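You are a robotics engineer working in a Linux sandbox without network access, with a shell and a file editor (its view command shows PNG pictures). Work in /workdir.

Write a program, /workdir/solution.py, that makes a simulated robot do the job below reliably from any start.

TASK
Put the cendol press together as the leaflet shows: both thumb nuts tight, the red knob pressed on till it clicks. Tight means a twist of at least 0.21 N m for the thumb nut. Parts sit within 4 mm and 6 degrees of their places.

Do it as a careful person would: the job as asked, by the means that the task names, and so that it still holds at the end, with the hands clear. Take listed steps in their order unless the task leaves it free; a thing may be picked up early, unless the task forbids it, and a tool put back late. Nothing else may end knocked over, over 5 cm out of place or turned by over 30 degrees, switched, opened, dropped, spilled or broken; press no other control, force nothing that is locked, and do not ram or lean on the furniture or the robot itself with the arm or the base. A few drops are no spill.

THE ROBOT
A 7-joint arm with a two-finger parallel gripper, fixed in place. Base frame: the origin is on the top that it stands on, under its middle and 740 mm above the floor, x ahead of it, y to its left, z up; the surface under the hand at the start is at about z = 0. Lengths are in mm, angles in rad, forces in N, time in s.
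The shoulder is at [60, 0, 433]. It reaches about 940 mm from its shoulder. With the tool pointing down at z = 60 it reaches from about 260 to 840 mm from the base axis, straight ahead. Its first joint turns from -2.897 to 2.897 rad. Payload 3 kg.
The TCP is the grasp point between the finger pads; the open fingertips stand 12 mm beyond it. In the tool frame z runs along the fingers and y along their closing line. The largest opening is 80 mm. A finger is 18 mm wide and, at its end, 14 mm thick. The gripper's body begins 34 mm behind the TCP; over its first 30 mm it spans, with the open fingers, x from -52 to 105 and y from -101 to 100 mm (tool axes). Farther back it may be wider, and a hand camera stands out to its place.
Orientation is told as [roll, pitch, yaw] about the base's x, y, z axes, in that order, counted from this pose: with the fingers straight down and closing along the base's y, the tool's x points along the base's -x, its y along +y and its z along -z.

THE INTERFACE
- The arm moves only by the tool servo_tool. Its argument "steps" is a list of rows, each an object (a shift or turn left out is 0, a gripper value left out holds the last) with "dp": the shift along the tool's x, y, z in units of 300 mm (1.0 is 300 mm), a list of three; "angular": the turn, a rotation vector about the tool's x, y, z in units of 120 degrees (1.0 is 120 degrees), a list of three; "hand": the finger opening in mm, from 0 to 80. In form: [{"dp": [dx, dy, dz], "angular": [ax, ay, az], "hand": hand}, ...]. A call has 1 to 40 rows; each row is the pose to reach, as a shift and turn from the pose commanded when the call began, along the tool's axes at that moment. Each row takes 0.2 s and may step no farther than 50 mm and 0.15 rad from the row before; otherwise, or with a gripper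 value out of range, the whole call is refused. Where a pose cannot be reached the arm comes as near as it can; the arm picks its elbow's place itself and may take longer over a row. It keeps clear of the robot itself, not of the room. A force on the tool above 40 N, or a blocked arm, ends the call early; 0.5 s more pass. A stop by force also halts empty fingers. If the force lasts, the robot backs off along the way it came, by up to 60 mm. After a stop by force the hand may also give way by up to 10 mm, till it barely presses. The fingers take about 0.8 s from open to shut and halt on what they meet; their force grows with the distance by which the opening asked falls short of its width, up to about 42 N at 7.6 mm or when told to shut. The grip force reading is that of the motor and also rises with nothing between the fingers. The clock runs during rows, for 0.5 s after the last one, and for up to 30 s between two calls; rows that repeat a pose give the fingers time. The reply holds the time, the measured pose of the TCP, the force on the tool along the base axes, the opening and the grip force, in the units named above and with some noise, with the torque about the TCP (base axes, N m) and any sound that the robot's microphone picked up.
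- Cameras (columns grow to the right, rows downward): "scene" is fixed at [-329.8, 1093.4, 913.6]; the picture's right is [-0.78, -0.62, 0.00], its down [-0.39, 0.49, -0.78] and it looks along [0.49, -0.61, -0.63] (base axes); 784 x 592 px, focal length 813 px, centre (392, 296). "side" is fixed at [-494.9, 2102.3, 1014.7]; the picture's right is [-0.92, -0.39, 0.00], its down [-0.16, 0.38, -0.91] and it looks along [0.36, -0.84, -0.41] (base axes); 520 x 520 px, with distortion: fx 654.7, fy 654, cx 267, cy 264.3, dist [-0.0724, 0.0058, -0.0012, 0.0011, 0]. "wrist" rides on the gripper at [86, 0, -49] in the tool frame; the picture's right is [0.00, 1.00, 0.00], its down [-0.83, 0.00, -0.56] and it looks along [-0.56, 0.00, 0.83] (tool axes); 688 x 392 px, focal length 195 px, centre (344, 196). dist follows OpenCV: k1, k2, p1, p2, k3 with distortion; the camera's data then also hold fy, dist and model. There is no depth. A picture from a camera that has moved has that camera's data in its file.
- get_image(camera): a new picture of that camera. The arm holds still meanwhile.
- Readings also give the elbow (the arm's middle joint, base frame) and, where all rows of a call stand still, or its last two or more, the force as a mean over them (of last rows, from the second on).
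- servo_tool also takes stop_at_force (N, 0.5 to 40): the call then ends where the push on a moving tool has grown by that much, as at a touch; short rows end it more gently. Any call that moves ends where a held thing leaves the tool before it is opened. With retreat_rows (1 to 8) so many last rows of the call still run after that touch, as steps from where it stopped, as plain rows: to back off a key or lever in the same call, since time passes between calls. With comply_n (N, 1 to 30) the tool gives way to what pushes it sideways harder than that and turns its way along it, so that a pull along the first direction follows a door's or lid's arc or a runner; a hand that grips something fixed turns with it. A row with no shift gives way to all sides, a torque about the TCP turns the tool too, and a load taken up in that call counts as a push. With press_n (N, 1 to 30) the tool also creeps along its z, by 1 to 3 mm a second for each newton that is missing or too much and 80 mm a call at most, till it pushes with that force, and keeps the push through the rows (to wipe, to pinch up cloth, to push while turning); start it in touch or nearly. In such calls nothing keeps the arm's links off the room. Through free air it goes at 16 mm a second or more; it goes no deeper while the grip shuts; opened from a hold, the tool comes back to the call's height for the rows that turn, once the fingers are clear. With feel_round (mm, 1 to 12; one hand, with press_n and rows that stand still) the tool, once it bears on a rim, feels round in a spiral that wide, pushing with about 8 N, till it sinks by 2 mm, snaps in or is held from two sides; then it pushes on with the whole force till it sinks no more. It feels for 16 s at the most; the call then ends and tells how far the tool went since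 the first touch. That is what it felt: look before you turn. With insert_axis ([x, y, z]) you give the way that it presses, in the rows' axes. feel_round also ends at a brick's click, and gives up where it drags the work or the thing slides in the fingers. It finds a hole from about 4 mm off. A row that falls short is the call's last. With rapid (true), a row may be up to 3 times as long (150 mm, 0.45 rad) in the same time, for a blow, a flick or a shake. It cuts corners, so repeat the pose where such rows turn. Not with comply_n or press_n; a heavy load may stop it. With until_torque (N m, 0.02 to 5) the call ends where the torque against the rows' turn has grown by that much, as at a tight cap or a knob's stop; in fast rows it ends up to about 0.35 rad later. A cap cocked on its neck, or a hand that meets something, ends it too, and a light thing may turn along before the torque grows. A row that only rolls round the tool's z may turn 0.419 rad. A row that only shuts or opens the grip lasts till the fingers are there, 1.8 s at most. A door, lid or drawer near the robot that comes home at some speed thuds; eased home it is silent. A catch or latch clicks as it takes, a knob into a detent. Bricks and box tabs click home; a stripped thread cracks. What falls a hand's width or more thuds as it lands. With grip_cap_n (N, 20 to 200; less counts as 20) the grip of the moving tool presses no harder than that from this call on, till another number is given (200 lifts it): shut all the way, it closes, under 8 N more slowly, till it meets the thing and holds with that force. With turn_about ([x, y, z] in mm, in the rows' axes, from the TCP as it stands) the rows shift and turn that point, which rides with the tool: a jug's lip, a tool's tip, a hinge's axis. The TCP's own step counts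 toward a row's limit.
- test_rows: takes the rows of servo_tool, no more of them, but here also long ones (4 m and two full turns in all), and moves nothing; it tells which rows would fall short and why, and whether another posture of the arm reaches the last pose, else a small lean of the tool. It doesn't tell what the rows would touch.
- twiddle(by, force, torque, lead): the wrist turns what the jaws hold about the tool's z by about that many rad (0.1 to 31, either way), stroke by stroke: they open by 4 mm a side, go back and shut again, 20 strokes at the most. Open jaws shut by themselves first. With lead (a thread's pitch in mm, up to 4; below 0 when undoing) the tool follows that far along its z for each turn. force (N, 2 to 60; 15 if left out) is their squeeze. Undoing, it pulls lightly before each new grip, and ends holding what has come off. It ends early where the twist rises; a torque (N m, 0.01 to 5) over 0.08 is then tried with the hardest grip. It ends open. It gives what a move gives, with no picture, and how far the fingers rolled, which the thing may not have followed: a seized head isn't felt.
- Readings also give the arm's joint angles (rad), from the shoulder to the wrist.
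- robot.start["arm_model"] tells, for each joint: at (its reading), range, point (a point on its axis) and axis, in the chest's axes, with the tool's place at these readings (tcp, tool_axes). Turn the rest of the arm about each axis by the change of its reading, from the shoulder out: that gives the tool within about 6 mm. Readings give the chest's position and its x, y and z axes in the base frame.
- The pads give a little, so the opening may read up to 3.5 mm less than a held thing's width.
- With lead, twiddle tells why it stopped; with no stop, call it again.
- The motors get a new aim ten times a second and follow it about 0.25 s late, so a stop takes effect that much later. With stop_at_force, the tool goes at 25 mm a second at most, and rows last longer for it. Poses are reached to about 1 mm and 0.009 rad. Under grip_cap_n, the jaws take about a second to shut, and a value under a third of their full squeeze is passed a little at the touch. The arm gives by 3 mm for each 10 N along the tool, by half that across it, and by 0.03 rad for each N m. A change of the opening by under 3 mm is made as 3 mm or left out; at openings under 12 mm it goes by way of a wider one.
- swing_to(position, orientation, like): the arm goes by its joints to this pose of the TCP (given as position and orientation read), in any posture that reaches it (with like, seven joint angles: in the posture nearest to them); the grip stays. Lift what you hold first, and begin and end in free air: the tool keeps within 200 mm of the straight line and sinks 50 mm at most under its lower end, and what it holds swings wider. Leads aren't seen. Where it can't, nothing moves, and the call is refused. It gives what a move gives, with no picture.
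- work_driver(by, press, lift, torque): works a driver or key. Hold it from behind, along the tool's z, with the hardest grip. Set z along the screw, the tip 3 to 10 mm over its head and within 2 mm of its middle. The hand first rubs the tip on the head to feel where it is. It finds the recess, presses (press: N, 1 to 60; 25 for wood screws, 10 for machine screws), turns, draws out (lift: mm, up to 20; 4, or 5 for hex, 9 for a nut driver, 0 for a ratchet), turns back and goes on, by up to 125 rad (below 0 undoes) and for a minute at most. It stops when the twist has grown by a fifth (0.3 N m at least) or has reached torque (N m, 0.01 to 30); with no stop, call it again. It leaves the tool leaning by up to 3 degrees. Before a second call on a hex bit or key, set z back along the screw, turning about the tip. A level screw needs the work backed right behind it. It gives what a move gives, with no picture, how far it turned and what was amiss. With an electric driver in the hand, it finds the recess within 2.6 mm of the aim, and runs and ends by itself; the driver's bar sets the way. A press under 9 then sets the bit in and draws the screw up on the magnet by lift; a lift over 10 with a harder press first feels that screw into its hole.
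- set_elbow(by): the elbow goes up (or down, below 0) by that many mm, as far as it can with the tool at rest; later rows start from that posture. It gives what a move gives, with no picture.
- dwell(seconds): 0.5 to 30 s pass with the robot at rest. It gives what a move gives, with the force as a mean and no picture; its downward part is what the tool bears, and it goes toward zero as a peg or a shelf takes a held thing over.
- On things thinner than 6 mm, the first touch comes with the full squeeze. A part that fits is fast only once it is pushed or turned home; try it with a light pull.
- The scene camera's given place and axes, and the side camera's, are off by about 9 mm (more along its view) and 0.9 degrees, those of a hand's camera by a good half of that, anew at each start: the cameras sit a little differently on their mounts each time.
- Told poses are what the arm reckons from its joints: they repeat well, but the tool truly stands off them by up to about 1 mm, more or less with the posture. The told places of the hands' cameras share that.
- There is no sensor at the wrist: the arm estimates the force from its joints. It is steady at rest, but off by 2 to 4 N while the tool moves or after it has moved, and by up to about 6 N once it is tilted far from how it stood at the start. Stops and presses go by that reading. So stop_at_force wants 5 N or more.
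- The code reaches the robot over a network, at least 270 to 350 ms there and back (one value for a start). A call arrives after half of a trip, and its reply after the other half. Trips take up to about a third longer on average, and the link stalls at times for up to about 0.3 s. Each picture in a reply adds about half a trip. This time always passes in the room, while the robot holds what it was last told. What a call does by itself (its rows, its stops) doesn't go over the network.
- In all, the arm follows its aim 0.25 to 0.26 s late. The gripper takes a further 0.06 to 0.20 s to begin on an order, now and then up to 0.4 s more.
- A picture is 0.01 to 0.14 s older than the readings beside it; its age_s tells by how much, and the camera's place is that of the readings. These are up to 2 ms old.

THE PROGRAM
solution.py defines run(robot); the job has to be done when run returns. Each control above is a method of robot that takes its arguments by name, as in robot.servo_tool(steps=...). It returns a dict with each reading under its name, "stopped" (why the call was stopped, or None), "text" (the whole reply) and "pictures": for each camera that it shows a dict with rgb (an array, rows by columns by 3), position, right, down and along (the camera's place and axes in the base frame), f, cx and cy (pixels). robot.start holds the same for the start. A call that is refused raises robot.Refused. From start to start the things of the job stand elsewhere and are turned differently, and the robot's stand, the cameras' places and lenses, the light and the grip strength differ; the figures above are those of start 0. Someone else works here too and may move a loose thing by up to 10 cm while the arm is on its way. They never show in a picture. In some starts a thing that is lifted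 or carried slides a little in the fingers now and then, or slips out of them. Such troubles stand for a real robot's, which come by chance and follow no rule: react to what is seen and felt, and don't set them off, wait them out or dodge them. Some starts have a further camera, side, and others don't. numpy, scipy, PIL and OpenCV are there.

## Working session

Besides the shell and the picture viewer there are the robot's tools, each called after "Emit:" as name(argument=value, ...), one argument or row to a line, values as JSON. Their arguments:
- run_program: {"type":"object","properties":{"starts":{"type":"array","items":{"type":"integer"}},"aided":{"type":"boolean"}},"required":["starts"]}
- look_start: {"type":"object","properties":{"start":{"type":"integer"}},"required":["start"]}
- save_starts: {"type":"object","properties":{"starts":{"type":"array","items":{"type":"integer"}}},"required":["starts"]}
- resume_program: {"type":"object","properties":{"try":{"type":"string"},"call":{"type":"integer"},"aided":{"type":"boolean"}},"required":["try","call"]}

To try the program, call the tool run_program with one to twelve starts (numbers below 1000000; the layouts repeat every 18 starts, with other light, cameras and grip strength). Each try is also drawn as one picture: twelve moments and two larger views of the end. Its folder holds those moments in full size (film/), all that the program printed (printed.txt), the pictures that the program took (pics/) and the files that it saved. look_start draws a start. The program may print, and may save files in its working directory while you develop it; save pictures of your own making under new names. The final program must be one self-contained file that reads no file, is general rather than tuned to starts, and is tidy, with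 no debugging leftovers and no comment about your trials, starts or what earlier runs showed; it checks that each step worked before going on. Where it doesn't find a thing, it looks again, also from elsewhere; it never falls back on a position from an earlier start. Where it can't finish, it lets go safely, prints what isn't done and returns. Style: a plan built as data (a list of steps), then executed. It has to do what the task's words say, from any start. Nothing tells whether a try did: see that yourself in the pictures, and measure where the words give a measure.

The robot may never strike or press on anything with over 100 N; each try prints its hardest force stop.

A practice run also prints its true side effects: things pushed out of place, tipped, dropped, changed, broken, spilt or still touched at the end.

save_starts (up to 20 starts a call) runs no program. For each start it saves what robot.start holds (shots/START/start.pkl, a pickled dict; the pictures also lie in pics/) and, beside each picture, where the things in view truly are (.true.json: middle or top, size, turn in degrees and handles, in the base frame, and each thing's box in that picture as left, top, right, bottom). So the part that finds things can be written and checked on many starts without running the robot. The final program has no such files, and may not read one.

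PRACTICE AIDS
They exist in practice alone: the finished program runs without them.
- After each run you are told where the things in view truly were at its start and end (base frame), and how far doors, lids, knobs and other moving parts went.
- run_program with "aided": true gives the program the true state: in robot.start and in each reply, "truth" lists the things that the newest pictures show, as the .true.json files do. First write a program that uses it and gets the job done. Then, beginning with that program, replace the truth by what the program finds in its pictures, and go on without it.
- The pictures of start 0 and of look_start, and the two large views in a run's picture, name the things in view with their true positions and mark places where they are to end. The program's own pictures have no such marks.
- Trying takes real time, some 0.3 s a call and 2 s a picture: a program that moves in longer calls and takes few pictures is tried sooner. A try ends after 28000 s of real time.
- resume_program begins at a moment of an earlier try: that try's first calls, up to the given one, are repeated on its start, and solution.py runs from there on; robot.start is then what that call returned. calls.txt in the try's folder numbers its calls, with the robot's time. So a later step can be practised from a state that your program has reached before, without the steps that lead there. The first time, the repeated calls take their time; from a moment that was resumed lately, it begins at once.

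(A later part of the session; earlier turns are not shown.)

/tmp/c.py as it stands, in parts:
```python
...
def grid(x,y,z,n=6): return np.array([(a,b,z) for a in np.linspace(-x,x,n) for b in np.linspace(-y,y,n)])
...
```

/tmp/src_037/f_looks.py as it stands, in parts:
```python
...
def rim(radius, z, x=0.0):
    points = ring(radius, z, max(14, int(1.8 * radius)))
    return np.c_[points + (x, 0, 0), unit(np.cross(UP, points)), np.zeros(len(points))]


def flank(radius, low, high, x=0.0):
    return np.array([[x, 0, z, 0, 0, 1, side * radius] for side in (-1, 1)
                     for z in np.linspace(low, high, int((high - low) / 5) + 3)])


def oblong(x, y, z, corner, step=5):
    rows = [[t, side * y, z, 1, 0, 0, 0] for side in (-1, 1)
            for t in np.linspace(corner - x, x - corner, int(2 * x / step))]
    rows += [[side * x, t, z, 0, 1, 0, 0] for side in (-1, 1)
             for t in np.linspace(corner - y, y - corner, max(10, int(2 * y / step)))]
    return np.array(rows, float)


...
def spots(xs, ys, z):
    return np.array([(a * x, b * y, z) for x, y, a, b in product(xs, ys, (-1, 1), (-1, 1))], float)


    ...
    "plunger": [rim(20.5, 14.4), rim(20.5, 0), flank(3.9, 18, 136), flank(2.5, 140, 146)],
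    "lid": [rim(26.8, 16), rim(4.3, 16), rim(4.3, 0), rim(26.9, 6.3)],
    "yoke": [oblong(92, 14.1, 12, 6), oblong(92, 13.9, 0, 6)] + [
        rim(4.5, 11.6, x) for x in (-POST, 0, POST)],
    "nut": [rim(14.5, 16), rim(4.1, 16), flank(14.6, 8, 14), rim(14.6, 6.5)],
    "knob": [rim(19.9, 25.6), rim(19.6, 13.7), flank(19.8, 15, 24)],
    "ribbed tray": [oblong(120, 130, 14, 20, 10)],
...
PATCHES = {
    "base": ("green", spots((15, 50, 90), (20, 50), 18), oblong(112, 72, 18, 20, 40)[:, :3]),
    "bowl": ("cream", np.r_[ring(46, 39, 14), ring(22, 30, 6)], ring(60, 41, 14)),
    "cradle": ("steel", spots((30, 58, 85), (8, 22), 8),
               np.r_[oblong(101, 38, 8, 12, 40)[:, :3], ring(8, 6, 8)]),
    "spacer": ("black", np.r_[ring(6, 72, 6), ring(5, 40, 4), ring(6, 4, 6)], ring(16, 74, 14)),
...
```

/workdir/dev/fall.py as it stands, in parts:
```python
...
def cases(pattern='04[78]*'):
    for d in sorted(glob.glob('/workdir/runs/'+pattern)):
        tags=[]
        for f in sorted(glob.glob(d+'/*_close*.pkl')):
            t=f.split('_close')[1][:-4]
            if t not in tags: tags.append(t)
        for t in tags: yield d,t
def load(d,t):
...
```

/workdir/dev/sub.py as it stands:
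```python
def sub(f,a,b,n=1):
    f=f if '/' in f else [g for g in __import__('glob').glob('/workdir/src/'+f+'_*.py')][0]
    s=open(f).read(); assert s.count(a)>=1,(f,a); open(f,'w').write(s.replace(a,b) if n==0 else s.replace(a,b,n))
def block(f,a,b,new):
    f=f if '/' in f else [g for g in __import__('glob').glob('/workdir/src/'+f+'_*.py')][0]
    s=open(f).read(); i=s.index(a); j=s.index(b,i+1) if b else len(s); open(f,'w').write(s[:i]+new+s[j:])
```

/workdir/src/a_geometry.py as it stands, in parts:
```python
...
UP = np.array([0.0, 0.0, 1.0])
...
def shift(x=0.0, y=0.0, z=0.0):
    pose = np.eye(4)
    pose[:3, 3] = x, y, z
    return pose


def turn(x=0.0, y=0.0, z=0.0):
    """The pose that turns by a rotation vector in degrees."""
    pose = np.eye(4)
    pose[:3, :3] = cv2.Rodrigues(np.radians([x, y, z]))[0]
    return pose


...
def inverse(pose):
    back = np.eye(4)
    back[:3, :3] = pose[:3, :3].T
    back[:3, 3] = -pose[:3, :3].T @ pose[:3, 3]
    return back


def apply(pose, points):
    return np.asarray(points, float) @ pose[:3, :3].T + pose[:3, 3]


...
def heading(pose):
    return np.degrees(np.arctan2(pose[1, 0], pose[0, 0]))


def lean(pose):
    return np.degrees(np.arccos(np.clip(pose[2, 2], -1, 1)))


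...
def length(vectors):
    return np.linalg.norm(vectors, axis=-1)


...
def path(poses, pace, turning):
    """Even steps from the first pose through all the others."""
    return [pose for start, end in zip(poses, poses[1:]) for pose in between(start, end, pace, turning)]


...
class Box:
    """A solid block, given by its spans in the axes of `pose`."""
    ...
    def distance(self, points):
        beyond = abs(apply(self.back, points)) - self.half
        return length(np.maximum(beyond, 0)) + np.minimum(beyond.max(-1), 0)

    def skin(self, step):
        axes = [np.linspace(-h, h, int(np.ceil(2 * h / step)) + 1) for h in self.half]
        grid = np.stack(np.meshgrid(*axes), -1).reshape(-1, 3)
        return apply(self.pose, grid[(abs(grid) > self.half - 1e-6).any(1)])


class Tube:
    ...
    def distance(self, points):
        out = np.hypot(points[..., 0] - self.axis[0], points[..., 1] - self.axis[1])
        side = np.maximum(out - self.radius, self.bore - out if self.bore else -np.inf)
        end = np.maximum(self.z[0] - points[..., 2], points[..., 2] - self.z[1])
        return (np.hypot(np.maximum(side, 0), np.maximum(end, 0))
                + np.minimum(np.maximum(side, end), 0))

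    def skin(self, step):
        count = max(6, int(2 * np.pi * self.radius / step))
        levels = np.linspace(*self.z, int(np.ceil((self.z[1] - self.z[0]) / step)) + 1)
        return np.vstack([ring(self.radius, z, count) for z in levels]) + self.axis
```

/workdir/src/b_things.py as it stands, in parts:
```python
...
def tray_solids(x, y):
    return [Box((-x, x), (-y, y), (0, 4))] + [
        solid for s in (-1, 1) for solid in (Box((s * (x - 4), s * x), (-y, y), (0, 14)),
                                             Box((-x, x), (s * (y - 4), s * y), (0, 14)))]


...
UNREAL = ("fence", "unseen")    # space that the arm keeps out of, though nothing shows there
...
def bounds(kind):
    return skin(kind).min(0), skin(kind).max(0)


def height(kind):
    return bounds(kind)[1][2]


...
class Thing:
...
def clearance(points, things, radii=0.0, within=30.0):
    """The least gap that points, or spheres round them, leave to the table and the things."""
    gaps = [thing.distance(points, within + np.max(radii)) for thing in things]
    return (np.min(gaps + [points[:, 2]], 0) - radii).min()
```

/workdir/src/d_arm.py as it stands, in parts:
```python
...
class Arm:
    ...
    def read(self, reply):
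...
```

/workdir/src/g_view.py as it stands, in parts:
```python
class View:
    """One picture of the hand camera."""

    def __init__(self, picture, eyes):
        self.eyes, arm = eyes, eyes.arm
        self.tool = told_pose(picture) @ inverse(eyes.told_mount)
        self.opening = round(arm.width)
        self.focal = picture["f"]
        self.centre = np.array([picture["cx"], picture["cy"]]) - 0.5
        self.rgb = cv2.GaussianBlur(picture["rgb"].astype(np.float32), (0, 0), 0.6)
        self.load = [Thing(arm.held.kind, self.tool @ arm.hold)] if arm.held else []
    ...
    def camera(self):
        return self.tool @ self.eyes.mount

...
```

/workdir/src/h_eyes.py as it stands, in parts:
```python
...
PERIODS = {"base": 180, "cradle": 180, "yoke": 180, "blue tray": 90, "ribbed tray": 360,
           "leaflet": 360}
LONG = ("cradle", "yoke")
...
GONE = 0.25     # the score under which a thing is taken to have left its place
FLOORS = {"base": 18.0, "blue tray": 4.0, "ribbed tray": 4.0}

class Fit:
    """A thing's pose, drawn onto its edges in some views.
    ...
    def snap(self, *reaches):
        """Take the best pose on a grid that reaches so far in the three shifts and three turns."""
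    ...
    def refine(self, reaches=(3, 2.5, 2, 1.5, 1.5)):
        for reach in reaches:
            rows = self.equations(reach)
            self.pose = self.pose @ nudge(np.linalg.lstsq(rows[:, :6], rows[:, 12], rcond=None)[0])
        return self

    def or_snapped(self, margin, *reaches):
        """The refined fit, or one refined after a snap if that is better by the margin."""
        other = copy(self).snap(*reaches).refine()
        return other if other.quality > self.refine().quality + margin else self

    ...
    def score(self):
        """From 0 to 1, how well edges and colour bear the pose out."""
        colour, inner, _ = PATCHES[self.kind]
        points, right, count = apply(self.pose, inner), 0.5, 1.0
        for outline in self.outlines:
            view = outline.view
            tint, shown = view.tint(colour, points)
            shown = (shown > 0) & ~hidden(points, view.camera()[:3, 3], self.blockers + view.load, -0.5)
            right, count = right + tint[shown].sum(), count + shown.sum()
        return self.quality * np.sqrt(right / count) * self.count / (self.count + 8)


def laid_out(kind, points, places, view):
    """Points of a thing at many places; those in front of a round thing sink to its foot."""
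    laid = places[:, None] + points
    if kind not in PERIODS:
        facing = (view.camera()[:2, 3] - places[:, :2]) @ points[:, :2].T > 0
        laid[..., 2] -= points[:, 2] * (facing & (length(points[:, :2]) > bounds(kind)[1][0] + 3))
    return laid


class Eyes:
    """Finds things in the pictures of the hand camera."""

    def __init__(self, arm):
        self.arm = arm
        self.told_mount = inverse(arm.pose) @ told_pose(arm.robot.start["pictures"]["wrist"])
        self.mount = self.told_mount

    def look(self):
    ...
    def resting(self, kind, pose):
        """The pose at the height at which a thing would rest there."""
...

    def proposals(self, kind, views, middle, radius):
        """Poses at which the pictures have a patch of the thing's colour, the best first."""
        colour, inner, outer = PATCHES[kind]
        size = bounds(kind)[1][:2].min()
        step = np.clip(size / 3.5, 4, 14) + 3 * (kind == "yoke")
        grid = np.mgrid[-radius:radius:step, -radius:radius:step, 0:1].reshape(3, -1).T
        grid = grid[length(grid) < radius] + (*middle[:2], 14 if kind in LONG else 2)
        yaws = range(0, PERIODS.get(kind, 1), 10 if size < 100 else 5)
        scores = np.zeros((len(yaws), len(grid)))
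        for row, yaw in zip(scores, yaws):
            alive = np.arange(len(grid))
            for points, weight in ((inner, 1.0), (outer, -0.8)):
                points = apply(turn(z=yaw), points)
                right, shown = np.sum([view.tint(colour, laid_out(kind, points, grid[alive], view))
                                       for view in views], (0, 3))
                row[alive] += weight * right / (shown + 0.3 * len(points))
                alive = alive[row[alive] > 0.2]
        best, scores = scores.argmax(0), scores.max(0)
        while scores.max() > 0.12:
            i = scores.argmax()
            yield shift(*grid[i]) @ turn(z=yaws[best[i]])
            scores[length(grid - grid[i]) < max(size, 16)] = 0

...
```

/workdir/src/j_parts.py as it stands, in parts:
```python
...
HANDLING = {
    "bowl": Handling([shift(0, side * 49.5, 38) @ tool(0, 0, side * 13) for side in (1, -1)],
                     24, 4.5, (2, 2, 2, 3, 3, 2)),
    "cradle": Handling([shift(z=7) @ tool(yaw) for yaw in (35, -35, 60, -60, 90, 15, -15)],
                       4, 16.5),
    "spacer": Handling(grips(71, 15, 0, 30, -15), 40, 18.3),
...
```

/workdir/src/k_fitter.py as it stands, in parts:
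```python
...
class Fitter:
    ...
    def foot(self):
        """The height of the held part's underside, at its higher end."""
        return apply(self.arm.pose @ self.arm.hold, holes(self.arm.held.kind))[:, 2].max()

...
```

View /workdir/v/a.png

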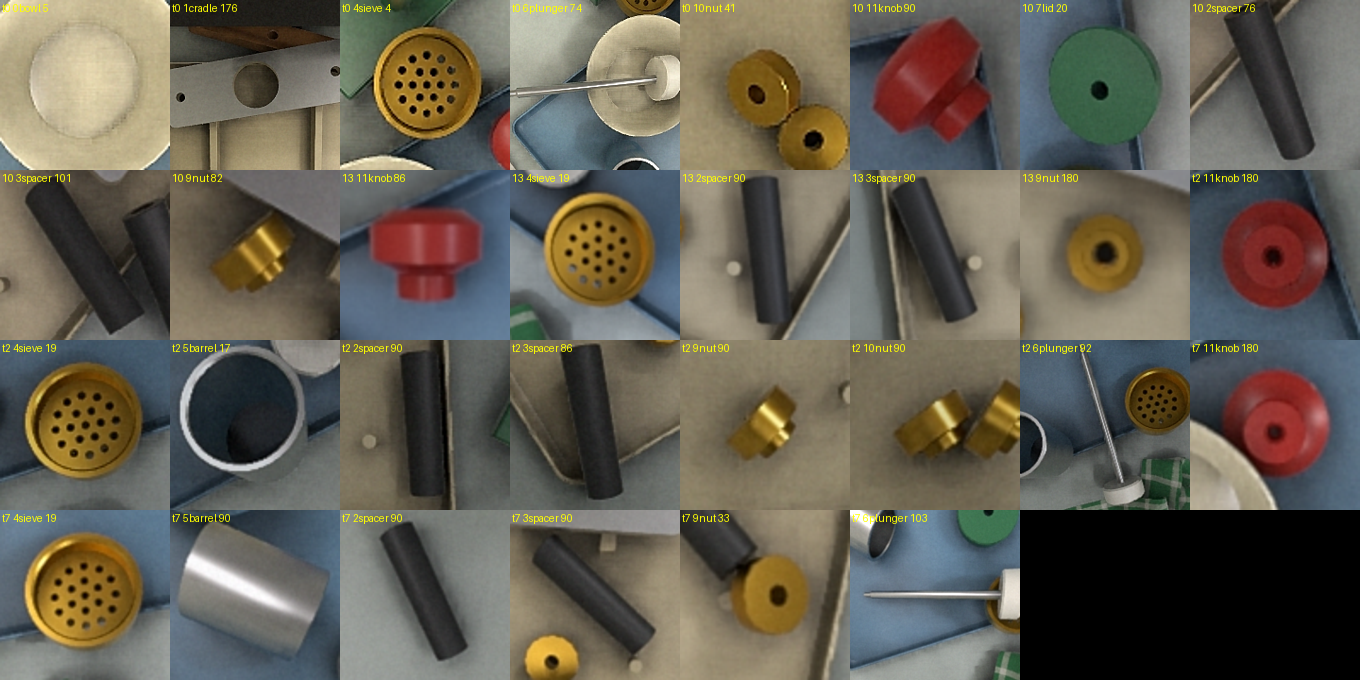

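```bash
cd /workdir && cat dev/env.py && python3 - <<'EOF'
import sys; sys.path.insert(0,'dev')
from sub import *
sub('f','''    "lid": [rim(26.8, 16), rim(4.3, 16), rim(4.3, 0), rim(26.9, 6.3)],''','''    "lid": [rim(26.8, 16), rim(4.3, 16), rim(4.3, 0), rim(26.9, 6.3), rim(20, 0), flank(26.8, 8, 14)],''')
sub('f','''flank(14.6, 8, 14), rim(14.6, 6.5)],''','''flank(14.6, 8, 14), rim(14.6, 6.5), rim(8, 0), rim(4.1, 0)],''')
sub('f','''flank(19.8, 15, 24)],''','''flank(19.8, 15, 24), rim(14, 31), rim(10.5, 0),
             flank(10.5, 1, 9), rim(2.6, 0)],''')
sub('f','''

class View:''','') if 0 else None
s=open('src/f_looks.py').read().rstrip('\n')+'''
# The same for tubes that lie on their sides, along y.
LYING_PATCHES = {
    "spacer": ("black", spots((4,), (6, 18, 30), 10), oblong(19, 48, 10, 12, 12)[:, :3]),
    "barrel": ("steel", spots((6, 17), (7, 21), 24), oblong(38, 48, 24, 15, 12)[:, :3]),
}


'''
open('src/f_looks.py','w').write(s)
block('h','def laid_out(','class Eyes','''def laid_out(points, places, view, radius):
    """Points of a thing at many places; those in front of it and beyond a radius sink to its foot."""
    laid = places[:, None] + points
    facing = (view.camera()[:2, 3] - places[:, :2]) @ points[:, :2].T > 0
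    laid[..., 2] -= points[:, 2] * (facing & (length(points[:, :2]) > radius))
    return laid


def core(kind):
    """The middle of a part's bulk."""
    return shift(z=7 if kind == "plunger" else height(kind) / 2)


def lowest(kind, pose):
    return apply(pose, skin(kind))[:, 2].min()


def toppled(kind, place):
    """Poses in which a part may lie at a place."""
    yaws = [0] if kind in LONG + ("spacer",) else range(0, 360, 10 if kind == "plunger" else 30)
    for tilt in TOPPLES.get(kind, (0, 20, 50, 90, 135, 180)):
        for yaw in yaws if tilt % 180 else [0]:
            pose = turn(z=yaw) @ turn(x=tilt) @ inverse(core(kind))
            yield place @ shift(z=-lowest(kind, pose)) @ pose


''')
sub('h','''FLOORS = {''','''TOPPLES = {"bowl": (0, 20, 180), "cradle": (0,), "yoke": (0, 45, 90, 135), "spacer": (0, 80, 100),
           "barrel": (0, 20, 90), "plunger": (0, 80, 97)}
FLOORS = {''')
sub('h','''    def proposals(self, kind, views, middle, radius):
        """Poses at which the pictures have a patch of the thing's colour, the best first."""
        colour, inner, outer = PATCHES[kind]
        size = bounds(kind)[1][:2].min()
''','''    def proposals(self, kind, views, middle, radius, lying=False):
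        """Poses at which the pictures have a patch of the thing's colour, the best first."""
        colour, inner, outer = (LYING_PATCHES if lying else PATCHES)[kind]
        size, period = bounds(kind)[1][:2].min(), 180 if lying else PERIODS.get(kind, 1)
        girth = size + 3 if period == 1 else np.inf
''')
sub('h','range(0, PERIODS.get(kind, 1), 10 if','range(0, period, 10 if')
sub('h','laid_out(kind, points, grid[alive], view)','laid_out(points, grid[alive], view, girth)')
s=open('src/h_eyes.py').read().rstrip('\n')+'''

    def attitude(self, part, places, views):
        """The best fit of a part that may lie any way up at one of the places, and its score."""
        kind, others = part.kind, [thing for thing in self.arm.others(part) if thing.kind not in UNREAL]
        play = (10, 10, 10, 20, 20, 10 if kind in LONG else 0.01)

        def merit(fit):
            gap = clearance(apply(fit.pose, skin(kind)), others)
            return fit.score() * (0.6 + 0.4 * np.exp(-(gap / 3) ** 2))
        fits = [Fit(kind, pose, views, others, play, core(kind)).snap(9, 9, 9, 0, 0, 0).refine((4, 3, 2))
                for place in places for pose in toppled(kind, self.resting(kind, place))]
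        fits = [Fit(kind, fit.pose, views, others, play, core(kind)).or_snapped(0, 3, 3, 3, 8, 8, 0)
                for fit in sorted(fits, key=merit)[-8:]]
        self.fits = sorted(((merit(fit), fit) for fit in fits), key=lambda pair: -pair[0])  # DEV
        return max(((merit(fit), fit) for fit in fits), key=lambda pair: pair[0], default=(0, None))

    def find_fallen(self, part, views, middle, radius):
        known = [thing for thing in self.arm.others(part) if thing.kind in HANDLING and thing.kind != "bowl"]
        places = []
        for lying in {False, part.kind in LYING_PATCHES}:
            places += islice((pose for pose in self.proposals(part.kind, views, middle, radius, lying)
                              if all(thing.distance(apply(pose, [12 * UP]))[0] > 2 for thing in known)), 3)
        self.places = places  # DEV
        return self.attitude(part, places, views)


'''
open('src/h_eyes.py','w').write(s)
EOF
cat >> dev/fall.py <<'EOF'
def desc(m,fit,T,kind):
    if fit is None: return 'NONE'
    c=apply(fit.pose,height(kind)/2*UP); l=lean(fit.pose); t=T['tilt']
    if kind in('spacer','barrel','cradle','yoke'): l,t=min(l,180-l),min(t,180-t)
    e=length(c-T['centre']); return f"m{m:.2f} e{e:.1f} l{l-t:.0f}"+('!!' if e>4 or abs(l-t)>7 else '')
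if sys.argv[1:2]==['test']:
    for n,(d,t) in enumerate(cases()):
        if n%2!=int(sys.argv[2]) or (sys.argv[3:] and not re.search(sys.argv[3],t)): continue
        F,kind,V,T=load(d,t); sc=F.scout; arm=F.arm; t0=time.time()
        last=np.array(eval(re.search(r'DROP '+t[:-len(kind)]+' '+kind+r' (\[.*\])',open(d+'/log.txt').read())[1]))
        if '047' in d: part=Thing(kind,shift(*last)); arm.things.append(part)
        else: part=min((x for x in arm.things if x.kind==kind),key=lambda x:length(x.pose[:2,3]-T['centre'][:2]))
        m,fit=sc.find_fallen(part,V['fallen'],last,280); pl=[round(length(p[:2,3]-T['centre'][:2])) for p in sc.places]; t1=time.time()
        s=f"{d[-2:]} {t} {T['tilt']} {pl} {desc(m,fit,T,kind)}"
        if fit:
            c=fit.pose@core(kind); a=c[:3,2]; place=shift(*c[:3,3])@turn(z=np.degrees(np.arctan2(a[0],-a[1])) if kind not in LONG else heading(c))
            m,fit=sc.attitude(part,[place],V['close']); alt=[x for x in sc.fits if abs(lean(x[1].pose)-lean(fit.pose))>15 and not(kind in('spacer','barrel') and abs(180-lean(x[1].pose)-lean(fit.pose))<15)]
            s+=' | '+desc(m,fit,T,kind)+(f' alt {alt[0][0]:.2f} {lean(alt[0][1].pose):.0f}' if alt else '')
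        print(s,f'{t1-t0:.0f}+{time.time()-t1:.0f}s',flush=True)
EOF
cat > dev/fall.sh <<'EOF'
#!/bin/bash
export OMP_NUM_THREADS=1 OPENBLAS_NUM_THREADS=1; cd /workdir
python3 dev/fall.py test 0 "$@" > /tmp/f0 2>&1 & python3 dev/fall.py test 1 "$@" > /tmp/f1 2>&1; wait; cat /tmp/f0 /tmp/f1 | sort -k2,2 | sed 's/\b0\././g; s/m0\./m./g'
EOF
chmod +x dev/fall.sh; dev/fall.sh
```

```text
import glob,sys,pickle,json,time
for f in sorted(glob.glob('/workdir/src/[a-z]_*.py'))+['/workdir/dev/spy.py','/workdir/dev/tail.py','/workdir/dev/off.py']: exec(compile(open(f).read(),f,'exec'))
t0 0bowl 5 [4, 70, 73] m.90 e1.1 l-0 | m.83 e1.1 l1 3+2s
10 10nut 0 [2, 16, 16] m.77 e3.0 l1 | m.83 e1.0 l5 7+3s
13 10nut 0 [1, 15, 17] m.68 e1.7 l3 | m.72 e1.3 l4 6+2s
t0 10nut 41 [4, 245, 196] m.82 e0.8 l-1 | m.81 e1.7 l-1 alt .58 7 4+3s
t2 10nut 90 [5, 14, 149] m.61 e2.2 l-0 | m.51 e2.5 l-1 alt .27 13 4+2s
t7 10nut 0 [2, 15, 100] m.75 e1.1 l2 | m.74 e1.0 l3 5+3s
10 11knob 90 [4, 18, 25] m.64 e1.5 l0 | m.67 e0.2 l1 alt .34 48 8+4s
13 11knob 86 [4, 252, 17] m.68 e1.6 l-1 | m.62 e1.5 l3 alt .39 51 6+4s
t2 11knob 180 [3, 20, 23] m.75 e1.4 l-1 | m.75 e1.9 l-0 alt .45 41 8+4s
t7 11knob 180 [3, 18, 22] m.61 e1.1 l-0 | m.60 e1.8 l-0 alt .40 15 6+3s
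t0 1cradle 176 [180, 190, 328] m.33 e349.3 l-1!! | m.43 e343.5 l-1!! 1+0s
10 2spacer 76 [6, 26, 192, 3, 311, 19] m.84 e1.2 l1 | m.81 e0.9 l2 alt .10 16 2+0s
13 2spacer 90 [28, 6, 230, 3, 187, 20] m.77 e1.0 l-0 | m.67 e2.1 l-1 alt .10 9 2+0s
t2 2spacer 90 [27, 5, 210, 1, 209, 16] m.77 e1.2 l-1 | m.80 e1.0 l-0 alt .10 10 2+0s
t7 2spacer 90 [190, 33, 437, 6, 441, 277] m.70 e1.7 l-0 | m.81 e0.8 l-1 alt .10 6 2+0s
10 3spacer 101 [60, 16, 224, 9, 228, 40] m.81 e0.9 l0 | m.86 e0.8 l0 alt .14 4 2+1s
13 3spacer 90 [23, 9, 23, 7, 10, 193] m.35 e11.9 l-3!! | m.27 e17.1 l-11!! alt .11 6 2+0s
t2 3spacer 86 [24, 14, 8, 5, 253, 191] m.87 e0.8 l-0 | m.84 e0.8 l-0 alt .17 4 2+0s
t7 3spacer 90 [14, 22, 201, 6, 179, 179] m.82 e0.9 l-0 | m.82 e1.1 l-0 alt .09 3 2+0s
10 4sieve 0 [5, 42, 30] m.75 e1.8 l4 | m.76 e3.0 l8!! alt .63 175 10+2s
13 4sieve 19 [1, 33, 42] m.75 e1.4 l-2 | m.72 e1.7 l-0 10+3s
t0 4sieve 4 [4, 26, 44] m.82 e0.6 l1 | m.77 e1.1 l5 10+5s
t2 4sieve 19 [3, 43, 43] m.71 e1.1 l1 | m.76 e0.7 l-1 alt .52 135 10+5s
t7 4sieve 19 [3, 44, 40] m.73 e1.6 l-2 | m.71 e1.3 l0 10+5s
10 5barrel 0 [3, 143, 130, 149, 176, 196] m.81 e1.0 l0 | m.66 e2.3 l4 alt .40 101 6+1s
13 5barrel 0 [4, 144, 192, 159, 141, 182] m.69 e2.5 l7 | m.64 e1.4 l2 alt .30 17 9+3s
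t0 5barrel 0 [3, 223, 142, 146, 171, 257] m.79 e2.0 l4 | m.70 e1.9 l3 7+3s
t2 5barrel 17 [6, 181, 124, 273, 270, 139] m.78 e1.2 l-0 | m.77 e1.5 l-0 9+3s
t7 5barrel 90 [224, 272, 118, 2, 192, 280] m.22 e262.9 l-1!! | m.20 e268.4 l-64!! alt .18 99 6+2s
13 6plunger 0 [2, 207, 215] m.72 e2.3 l0 | m.46 e3.2 l0 alt .14 99 7+4s
t0 6plunger 74 [155, 160, 176] m.25 e145.6 l25!! | m.22 e149.7 l20!! alt .18 76 7+3s
t2 6plunger 92 [58, 258, 257] m.56 e2.0 l0 | m.31 e130.2 l2!! alt .19 72 11+5s
t7 6plunger 103 [334, 305, 346] m.17 e245.7 l-13!! | m.15 e245.5 l-10!! alt .13 74 9+2s
10 7lid 20 [3, 257, 212] m.73 e1.1 l0 | m.70 e0.8 l1 7+4s
13 7lid 0 [1, 223, 251] m.63 e3.2 l4 | m.67 e1.9 l1 7+4s
t2 7lid 0 [3, 249, 227] m.74 e2.4 l6 | m.79 e1.2 l4 8+4s
t7 7lid 0 [4, 219, 271] m.67 e0.9 l11!! | m.72 e0.6 l3 6+3s
10 9nut 82 [2, 279, 228] m.58 e1.1 l1 | m.57 e1.8 l5 alt .34 58 4+3s
13 9nut 180 [4, 13, 14] m.79 e4.1 l-178!! | m.72 e4.7 l-178!! alt .71 178 6+3s
t2 9nut 90 [2, 134, 136] m.66 e1.7 l-1 | m.49 e2.8 l1 alt .38 43 4+3s
t7 9nut 33 [2, 16, 171] m.80 e0.9 l1 | m.80 e0.8 l0 alt .49 51 5+3s
```

```bash
cd /workdir && python3 - <<'EOF'
import sys; sys.path.insert(0,'dev')
from sub import *
sub('b','Box((-x, x), (-y, y), (0, 4))','Box((-x, x), (-y, y), (-20, 4))')
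sub('f','''    "barrel": ("steel", spots((6, 17), (7, 21), 24), oblong(38, 48, 24, 15, 12)[:, :3]),
''','''    "barrel": ("steel", spots((6, 17), (7, 21), 24), oblong(38, 48, 24, 15, 12)[:, :3]),
    "plunger": ("steel", np.r_[spots((1,), (8, 24, 40, 56), 17), spots((6, 15), (3,), 22) + (0, 67, 0)],
                spots((13,), (8, 24, 40), 17)),
''')
sub('f','for tubes that lie on their sides','for tall parts that lie on their sides')
sub('h','''        colour, inner, _ = PATCHES[self.kind]
        points, right, count = apply(self.pose, inner), 0.5, 1.0
''','''        lying = self.kind in LYING_PATCHES and lean(self.pose) > 45
        colour = (LYING_PATCHES if lying else PATCHES)[self.kind][0]
        points, right, count = apply(self.pose, PATCHES[self.kind][1]), 0.5, 1.0
''')
block('h','def core(kind)','def lowest','''def core(kind):
    return shift(z=height(kind) / 2)


''')
block('h','def toppled(','class Eyes','''def toppled(kind, place, lying):
    """Poses in which a part may have come to rest at a place."""
    for tilt in (80, 100) if lying else TOPPLES.get(kind, (0, 20, 50, 90, 135, 180)):
        for yaw in [0] if lying or kind in LONG or tilt % 180 == 0 else range(0, 360, 30):
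            pose = turn(z=yaw) @ turn(x=tilt) @ inverse(core(kind))
            yield place @ shift(z=-lowest(kind, pose)) @ pose


''')
block('h','TOPPLES =','FLOORS =','''TOPPLES = {"bowl": (0, 20, 180), "cradle": (0, 15, -15), "yoke": (0, 45, 90, -45), "spacer": (0,),
           "barrel": (0, 20), "plunger": (0, 20)}
''')
sub('h','180 if lying else PERIODS.get(kind, 1)','360 if lying else PERIODS.get(kind, 1)')
sub('h','range(0, period, 10 if size < 100 else 5)','range(0, period, 5 if size > 100 or kind == "plunger" else 10)')
block('h','    def attitude(',None,'''    def find_fallen(self, part, views, middle, radius):
        """The best fit of a part that may lie any way up."""
        kind, others = part.kind, [thing for thing in self.arm.others(part) if thing.kind not in UNREAL]
        firm = [thing for thing in self.arm.others(part)
                if thing.kind not in HANDLING or thing.kind == kind or thing.seat is not None]

        def free_fit(pose):
            return Fit(kind, pose, views, others, (10, 10, 10, 20, 20, 10 if kind in LONG else 0.01), core(kind))

        def merit(fit):
            points = apply(fit.pose, skin(kind))
            sunk, afloat = min(clearance(points, firm), 0), max(clearance(points, others), 0)
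            return fit.score() * np.exp(-(sunk / 6) ** 2) * (0.7 + 0.3 * np.exp(-(afloat / 4) ** 2))
        fits = []
        self.places = []  # DEV
        for lying in {False, kind in LYING_PATCHES}:
            places = (self.resting(kind, pose) for pose in self.proposals(kind, views, middle, radius, lying))
            for place in islice((pose for pose in places if clearance(apply(pose, [12 * UP]), firm) > 0),
                                10 if lying or kind in LONG else 3):
                self.places.append(place)  # DEV
                fits += [free_fit(pose).snap(9, 9, 9 + 6 * lying, 0, 0, 0).refine((4, 3, 2))
                         for pose in toppled(kind, place, lying)]
        for count in (8, 3):
            fits = [free_fit(fit.pose).or_snapped(0, 3, 3, 6, 8, 8, 0) for fit in sorted(fits, key=merit)[-count:]]
        self.fits = sorted(((merit(fit), fit) for fit in fits), key=lambda pair: -pair[0])  # DEV
        return max((fit for fit in fits if merit(fit) > GONE), key=merit, default=None)


''')
block('dev/fall.py',"        m,fit=sc.find_fallen",None,'''        fit=sc.find_fallen(part,V['fallen'],last,280); m=sc.fits[0][0] if sc.fits else 0; pl=[round(length(p[:2,3]-T['centre'][:2])) for p in sc.places]; t1=time.time()
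        s=f"{d[-2:]} {t} {T['tilt']} p{np.argmin(pl)}:{min(pl)} {desc(m,fit,T,kind)}"
        if fit:
            up=Fit(kind,sc.resting(kind,fit.pose),V['fallen'],arm.others(part)).snap(5,5,0,0,0,0).refine(); s+=f' s{fit.score():.2f} up{up.score():.2f}'
        print(s,f'{t1-t0:.0f}s',flush=True)
''')
EOF
dev/fall.sh | paste - - | column -t -s$'\t'
```

```text
bash: column: command not found
```

```bash
cd /workdir && cat /tmp/f0 /tmp/f1 | sort -k2,2 | sed 's/0\./\./g'
```

```text
t0 0bowl 5 p0:4 m.92 e1.1 l-0 s.95 up.83 4s
10 10nut 0 p0:2 m.74 e2.1 l1 s.83 up.82 7s
13 10nut 0 p0:1 m.68 e1.6 l5 s.77 up.76 6s
t0 10nut 41 p0:4 m.82 e.7 l-1 s.83 up.58 6s
t2 10nut 90 p0:5 m.63 e2.3 l-0 s.68 up.35 6s
t7 10nut 0 p0:2 m.76 e.9 l5 s.81 up.79 7s
10 11knob 90 p0:4 m.66 e1.4 l0 s.69 up.06 8s
13 11knob 86 p0:4 m.65 e.9 l5 s.66 up.03 8s
t2 11knob 180 p0:3 m.77 e1.4 l-1 s.81 up.53 8s
t7 11knob 180 p0:3 m.83 e1.1 l-0 s.84 up.48 9s
t0 1cradle 176 p0:3 m.78 e.5 l1 s.78 up.61 6s
10 2spacer 76 p3:3 m.85 e1.2 l1 s.86 up.14 4s
13 2spacer 90 p3:3 m.79 e1.0 l-0 s.80 up.09 3s
t2 2spacer 90 p3:1 m.77 e1.2 l-1 s.80 up.09 3s
t7 2spacer 90 p3:6 m.73 e1.7 l-0 s.81 up.09 3s
10 3spacer 101 p6:8 m.83 e.9 l-0 s.83 up.11 4s
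13 3spacer 90 p3:7 m.78 e1.5 l-0 s.82 up.07 3s
t2 3spacer 86 p3:5 m.87 e.8 l-0 s.88 up.03 3s
t7 3spacer 90 p3:6 m.84 e.9 l-0 s.87 up.23 4s
10 4sieve 0 p0:5 m.79 e1.7 l4 s.81 up.79 11s
13 4sieve 19 p0:1 m.75 e1.3 l-1 s.75 up.71 10s
t0 4sieve 4 p0:4 m.83 e.8 l0 s.83 up.68 10s
t2 4sieve 19 p0:3 m.71 e1.1 l1 s.73 up.72 11s
t7 4sieve 19 p0:3 m.73 e2.6 l-3 s.75 up.71 11s
10 5barrel 0 p0:3 m.79 e.9 l0 s.79 up.81 4s
13 5barrel 0 p0:4 m.74 e1.4 l6 s.83 up.83 6s
t0 5barrel 0 p0:3 m.82 e1.5 l2 s.83 up.84 5s
t2 5barrel 17 p0:6 m.77 e1.2 l-0 s.77 up.19 6s
t7 5barrel 90 p3:2 NONE 7s
13 6plunger 0 p0:2 m.74 e2.3 l0 s.79 up.77 5s
t0 6plunger 74 p2:58 NONE 6s
t2 6plunger 92 p3:4 m.58 e2.8 l0 s.60 up.22 7s
t7 6plunger 103 p11:9 m.62 e2.4 l-1 s.62 up.14 7s
10 7lid 20 p0:3 m.73 e1.2 l1 s.74 up.64 7s
13 7lid 0 p0:1 m.48 e2.3 l178!! s.49 up.69 7s
t2 7lid 0 p0:3 m.73 e2.7 l9!! s.77 up.77 8s
t7 7lid 0 p0:4 m.59 e1.0 l6 s.73 up.71 8s
10 9nut 82 p0:2 m.71 e105.4 l-76!! s.73 up.00 6s
13 9nut 180 p0:4 m.78 e1.2 l-1 s.78 up.76 6s
t2 9nut 90 p0:2 m.76 e68.6 l-84!! s.82 up.00 6s
t7 9nut 33 p0:2 m.81 e.9 l1 s.83 up.62 7s
```

```bash
cd /workdir && cat > /tmp/t.py <<'EOF'
import sys; sys.argv=['x']
exec(open('/workdir/dev/fall.py').read())
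for d,t in (('048_start7','5barrel'),('048_start13','7lid')):
    d='/workdir/runs/'+d
    F,kind,V,T=load(d,t); sc=F.scout; arm=F.arm
    part=min((x for x in arm.things if x.kind==kind),key=lambda x:length(x.pose[:2,3]-T['centre'][:2]))
    sc.find_fallen(part,V['fallen'],np.array(T['centre']),60)
    for m,f in sc.fits:
        pts=apply(f.pose,skin(kind)); print(desc(m,f,T,kind),f.quality,f.score(),[(o.kind,o.distance(pts).min().round(1)) for o in arm.others(part) if o.distance(pts).min()<3])
    up=Fit(kind,shift(*T['centre'][:2],4),V['fallen'],arm.others(part)).refine(); pts=apply(up.pose,skin(kind));print(up.pose[:3,3],[(o.kind,o.distance(pts).min().round(1)) for o in arm.others(part) if o.distance(pts).min()<3])
EOF
python3 /tmp/t.py
```

```text
m0.48 e1.2 l-1 0.6656159056418264 0.47875288805873334 [('blue tray', np.float64(0.7)), ('bowl', np.float64(-4.2))]
m0.46 e1.2 l-1 0.6784363688560183 0.4595512385384076 [('blue tray', np.float64(0.6)), ('bowl', np.float64(-4.4))]
m0.42 e30.4 l-12!! 0.4524676860388604 0.4375196008458673 [('blue tray', np.float64(-1.3)), ('bowl', np.float64(-2.6))]
[617.57 135.89   3.96] [('blue tray', np.float64(-0.0)), ('bowl', np.float64(-3.0))]
m0.48 e1.8 l178!! 0.49796855199471957 0.48501698125054327 [('blue tray', np.float64(0.7))]
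m0.44 e3.0 l4 0.7400061621779063 0.7138388626488512 [('blue tray', np.float64(-4.2))]
m0.43 e3.1 l4 0.7549293321707148 0.7288936322362508 [('blue tray', np.float64(-4.3))]
[200.74 622.96   3.69] [('blue tray', np.float64(-0.3))]
```

```bash
cd /workdir && python3 - <<'EOF'
import sys; sys.path.insert(0,'dev')
from sub import *
sub('h','(80, 100) if lying','range(76, 105, 7) if lying')
block('h','    def find_fallen(',None,'''    def find_fallen(self, part, views, middle, radius):
        """The best fit of a part that may lie any way up."""
        kind, others = part.kind, [thing for thing in self.arm.others(part) if thing.kind not in UNREAL]
        firm = [thing for thing in self.arm.others() if thing.kind not in HANDLING or thing.seat is not None]
        twins = [thing for thing in others if thing.kind == kind]

        def fit_at(pose):
            flat = abs(pose[2, 2]) > 0.9999 and kind not in LONG
            play = (10, 10, 0.3, 0.05, 0.05, 0.01) if flat else (10, 10, 10, 20, 20, 10 * (kind in LONG) + 0.01)
            return Fit(kind, pose, views, others, play, core(kind))

        def merit(fit):
            points = apply(fit.pose, skin(kind))
            sunk, afloat = min(clearance(points, firm), 0), max(clearance(points, others), 0)
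            single = all(twin.distance(points).mean() > 5 for twin in twins)
            return single * fit.score() * np.exp(-(sunk / 6) ** 2) * (0.7 + 0.3 * np.exp(-(afloat / 4) ** 2))
        fits = []
        self.places = []  # DEV
        for lying in {False, kind in LYING_PATCHES}:
            places = (self.resting(kind, pose) for pose in self.proposals(kind, views, middle, radius, lying))
            for place in islice((pose for pose in places if clearance(apply(pose, [12 * UP]), firm + twins) > 0),
                                10 if lying or kind in LONG else 3):
                self.places.append(place)  # DEV
                fits += [fit.snap(9, 9, min(fit.play[2], 9) + 6 * lying, 0, 0, 0).refine((4, 3, 2))
                         for fit in map(fit_at, toppled(kind, place, lying))]
        for count in (10, 4):
            fits = [fit_at(fit.pose) for fit in sorted(fits, key=merit)[-count:]]
            fits = [fit.or_snapped(0, *((3, 3, 6, 8, 8, 0) * (fit.play > 1))) for fit in fits]
        self.fits = sorted(((merit(fit), fit) for fit in fits), key=lambda pair: -pair[0])  # DEV
        return max((fit for fit in fits if merit(fit) > GONE), key=merit, default=None)


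''')
block('dev/fall.py',"        if fit:\n            up=",None,'''        if fit:
            fit=sc.find_fallen(part,V['fallen']+V['close'],(fit.pose@core(kind))[:3,3],25); s+=' | '+desc(sc.fits[0][0],fit,T,kind)+f' s{fit and fit.score():.2f}'
        print(s,f'{time.time()-t0:.0f}s',flush=True)
''')
EOF
dev/fall.sh | sed 's/0\./\./g'
```

```text
                                                                                                                                ^^^^^^^^^^^^^^^^^^^^^^^^^
  File "/workdir/dev/fall.py", line 41, in <module>
Traceback (most recent call last):
t0 0bowl 5 p0:4 m.92 e1.1 l-0 | m.91 e1.1 l0 s.95 9s
10 10nut 0 p0:2 m.81 e.9 l0 | m.84 e.5 l0 s.84 20s
13 10nut 0 p0:1 m.74 e1.3 l0 | m.75 e1.0 l0 s.75 19s
t0 10nut 41 p0:4 m.82 e.7 l-1 | m.85 e.7 l-1 s.85 17s
t7 10nut 0 p0:2 m.76 e.9 l5 | m.77 e.9 l2 s.80 18s
t2 11knob 180 p0:3 m.77 e1.2 l-0 | m.77 e.7 l-0 s.80 24s
t0 1cradle 176 p0:3 m.78 e.5 l1 | m.83 e.2 l0 s.83 10s
t2 2spacer 90 p3:1 m.78 e1.2 l-1 | m.80 e1.0 l-0 s.80 11s
10 3spacer 101 p6:8 m.83 e.9 l-0 | m.85 e.8 l0 s.85 12s
13 3spacer 90 p3:7 m.78 e1.5 l-0 | m.69 e2.0 l-1 s.77 9s
t7 3spacer 90 p3:6 m.84 e.9 l-0 | m.86 e1.0 l-0 s.89 10s
t0 4sieve 4 p0:4 m.83 e.8 l1 | m.80 e.7 l0 s.80 21s
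t2 4sieve 19 p0:3 m.71 e1.1 l1 | m.76 e.8 l-0 s.76 23s
10 5barrel 0 p0:3 m.79 e.9 l0 | m.77 e.9 l1 s.77 11s
13 5barrel 0 p0:4 m.83 e1.4 l0 | m.73 e1.7 l0 s.74 15s
t0 5barrel 0 p0:3 m.83 e1.1 l0 | m.78 e1.5 l2 s.79 12s
t7 5barrel 90 p3:2 m.41 e3.3 l-12!! | m.50 e.7 l-1 s.50 16s
t2 6plunger 92 p3:4 m.59 e2.7 l0 | m.51 e2.3 l-1 s.51 21s
10 7lid 20 p0:3 m.73 e1.2 l1 | m.71 e1.5 l1 s.72 23s
13 7lid 0 p0:1 m.68 e.7 l0 | m.67 e1.5 l0 s.68 21s
t7 7lid 0 p0:4 m.71 e.8 l0 | m.73 e.5 l0 s.73 22s
t2 9nut 90 p0:2 m.68 e1.8 l-1 | m.63 e1.8 l0 s.65 22s
    fit=sc.find_fallen(part,V['fallen']+V['close'],(fit.pose@core(kind))[:3,3],25); s+=' | '+desc(sc.fits[0][0],fit,T,kind)+f' s{fit and fit.score():.2f}'
TypeError: unsupported format string passed to NoneType.__format__
```

```bash
cd /workdir && sed -i 's/s{fit and fit.score():.2f}/s{fit.score() if fit else 0:.2f}/' dev/fall.py && OMP_NUM_THREADS=1 python3 dev/fall.py test 1 2>&1 | sed 's/0\./\./g'
```

```text
t0 1cradle 176 p0:3 m.78 e.5 l1 | m.83 e.2 l0 s.83 11s
t0 5barrel 0 p0:3 m.83 e1.1 l0 | m.78 e1.5 l2 s.79 13s
t0 10nut 41 p0:4 m.82 e.7 l-1 | m.85 e.7 l-1 s.85 18s
10 7lid 20 p0:3 m.73 e1.2 l1 | m.71 e1.5 l1 s.72 22s
10 5barrel 0 p0:3 m.79 e.9 l0 | m.77 e.9 l1 s.77 11s
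10 3spacer 101 p6:8 m.83 e.9 l-0 | m.85 e.8 l0 s.85 12s
10 10nut 0 p0:2 m.81 e.9 l0 | m.84 e.5 l0 s.84 19s
13 7lid 0 p0:1 m.68 e.7 l0 | m.67 e1.5 l0 s.68 20s
13 5barrel 0 p0:4 m.83 e1.4 l0 | m.73 e1.7 l0 s.74 16s
13 3spacer 90 p3:7 m.78 e1.5 l-0 | m.69 e2.0 l-1 s.77 9s
13 10nut 0 p0:1 m.74 e1.3 l0 | m.75 e1.0 l0 s.75 19s
t2 11knob 180 p0:3 m.77 e1.2 l-0 | m.77 e.7 l-0 s.80 25s
t2 4sieve 19 p0:3 m.71 e1.1 l1 | m.76 e.8 l-0 s.76 22s
t2 2spacer 90 p3:1 m.78 e1.2 l-1 | m.80 e1.0 l-0 s.80 8s
t2 9nut 90 p0:2 m.68 e1.8 l-1 | m.63 e1.8 l0 s.65 18s
t2 6plunger 92 p3:4 m.59 e2.7 l0 | m.51 e2.3 l-1 s.51 20s
t7 7lid 0 p0:4 m.71 e.8 l0 | m.73 e.5 l0 s.73 20s
t7 5barrel 90 p3:2 m.41 e3.3 l-12!! | m.50 e.7 l-1 s.50 15s
t7 3spacer 90 p3:6 m.84 e.9 l-0 | m.86 e1.0 l-0 s.89 10s
t7 10nut 0 p0:2 m.76 e.9 l5 | m.77 e.9 l2 s.80 19s
```

```bash
cd /workdir && OMP_NUM_THREADS=1 python3 dev/fall.py test 0 2>&1 | sed 's/0\./\./g' | cut -d' ' -f1-3,5-
```

```text
t0 0bowl 5 m.92 e1.1 l-0 | m.91 e1.1 l0 s.95 10s
t0 4sieve 4 m.83 e.8 l1 | m.80 e.7 l0 s.80 21s
t0 6plunger 74 m.28 e132.1 l16!! | NONE s.00 16s
10 11knob 90 m.66 e1.4 l0 | m.69 e.6 l1 s.69 26s
10 4sieve 0 m.80 e1.8 l0 | m.81 e1.2 l0 s.81 20s
10 2spacer 76 m.85 e1.2 l1 | m.85 e.8 l2 s.86 13s
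10 9nut 82 m.62 e1.0 l1 | m.58 e1.5 l4 s.58 23s
13 11knob 86 m.65 e.9 l5 | m.68 e.4 l4 s.68 29s
13 4sieve 19 m.75 e1.3 l-1 | m.75 e1.9 l-2 s.76 23s
13 2spacer 90 m.79 e.9 l-0 | m.75 e1.5 l-0 s.79 9s
13 9nut 180 m.78 e1.2 l-0 | m.76 e1.1 l-0 s.76 17s
13 6plunger 0 m.77 e1.9 l0 | m.69 e1.9 l0 s.71 13s
t2 7lid 0 m.73 e2.7 l9!! | m.76 e1.1 l0 s.76 21s
t2 5barrel 17 m.77 e1.2 l-0 | m.76 e1.3 l-0 s.76 20s
t2 3spacer 86 m.87 e.8 l-0 | m.88 e.8 l-0 s.88 10s
t2 10nut 90 m.68 e2.3 l-0 | m.63 e2.1 l-0 s.63 19s
t7 11knob 180 m.83 e.8 l-0 | m.81 e.4 l-0 s.81 22s
t7 4sieve 19 m.73 e2.8 l-8!! | m.73 e1.4 l-0 s.75 22s
t7 2spacer 90 m.73 e1.7 l-0 | m.85 e.9 l-0 s.88 9s
t7 9nut 33 m.81 e.9 l1 | m.83 e.7 l1 s.83 19s
t7 6plunger 103 m.62 e2.4 l-1 | m.50 e2.6 l-2 s.50 18s
```

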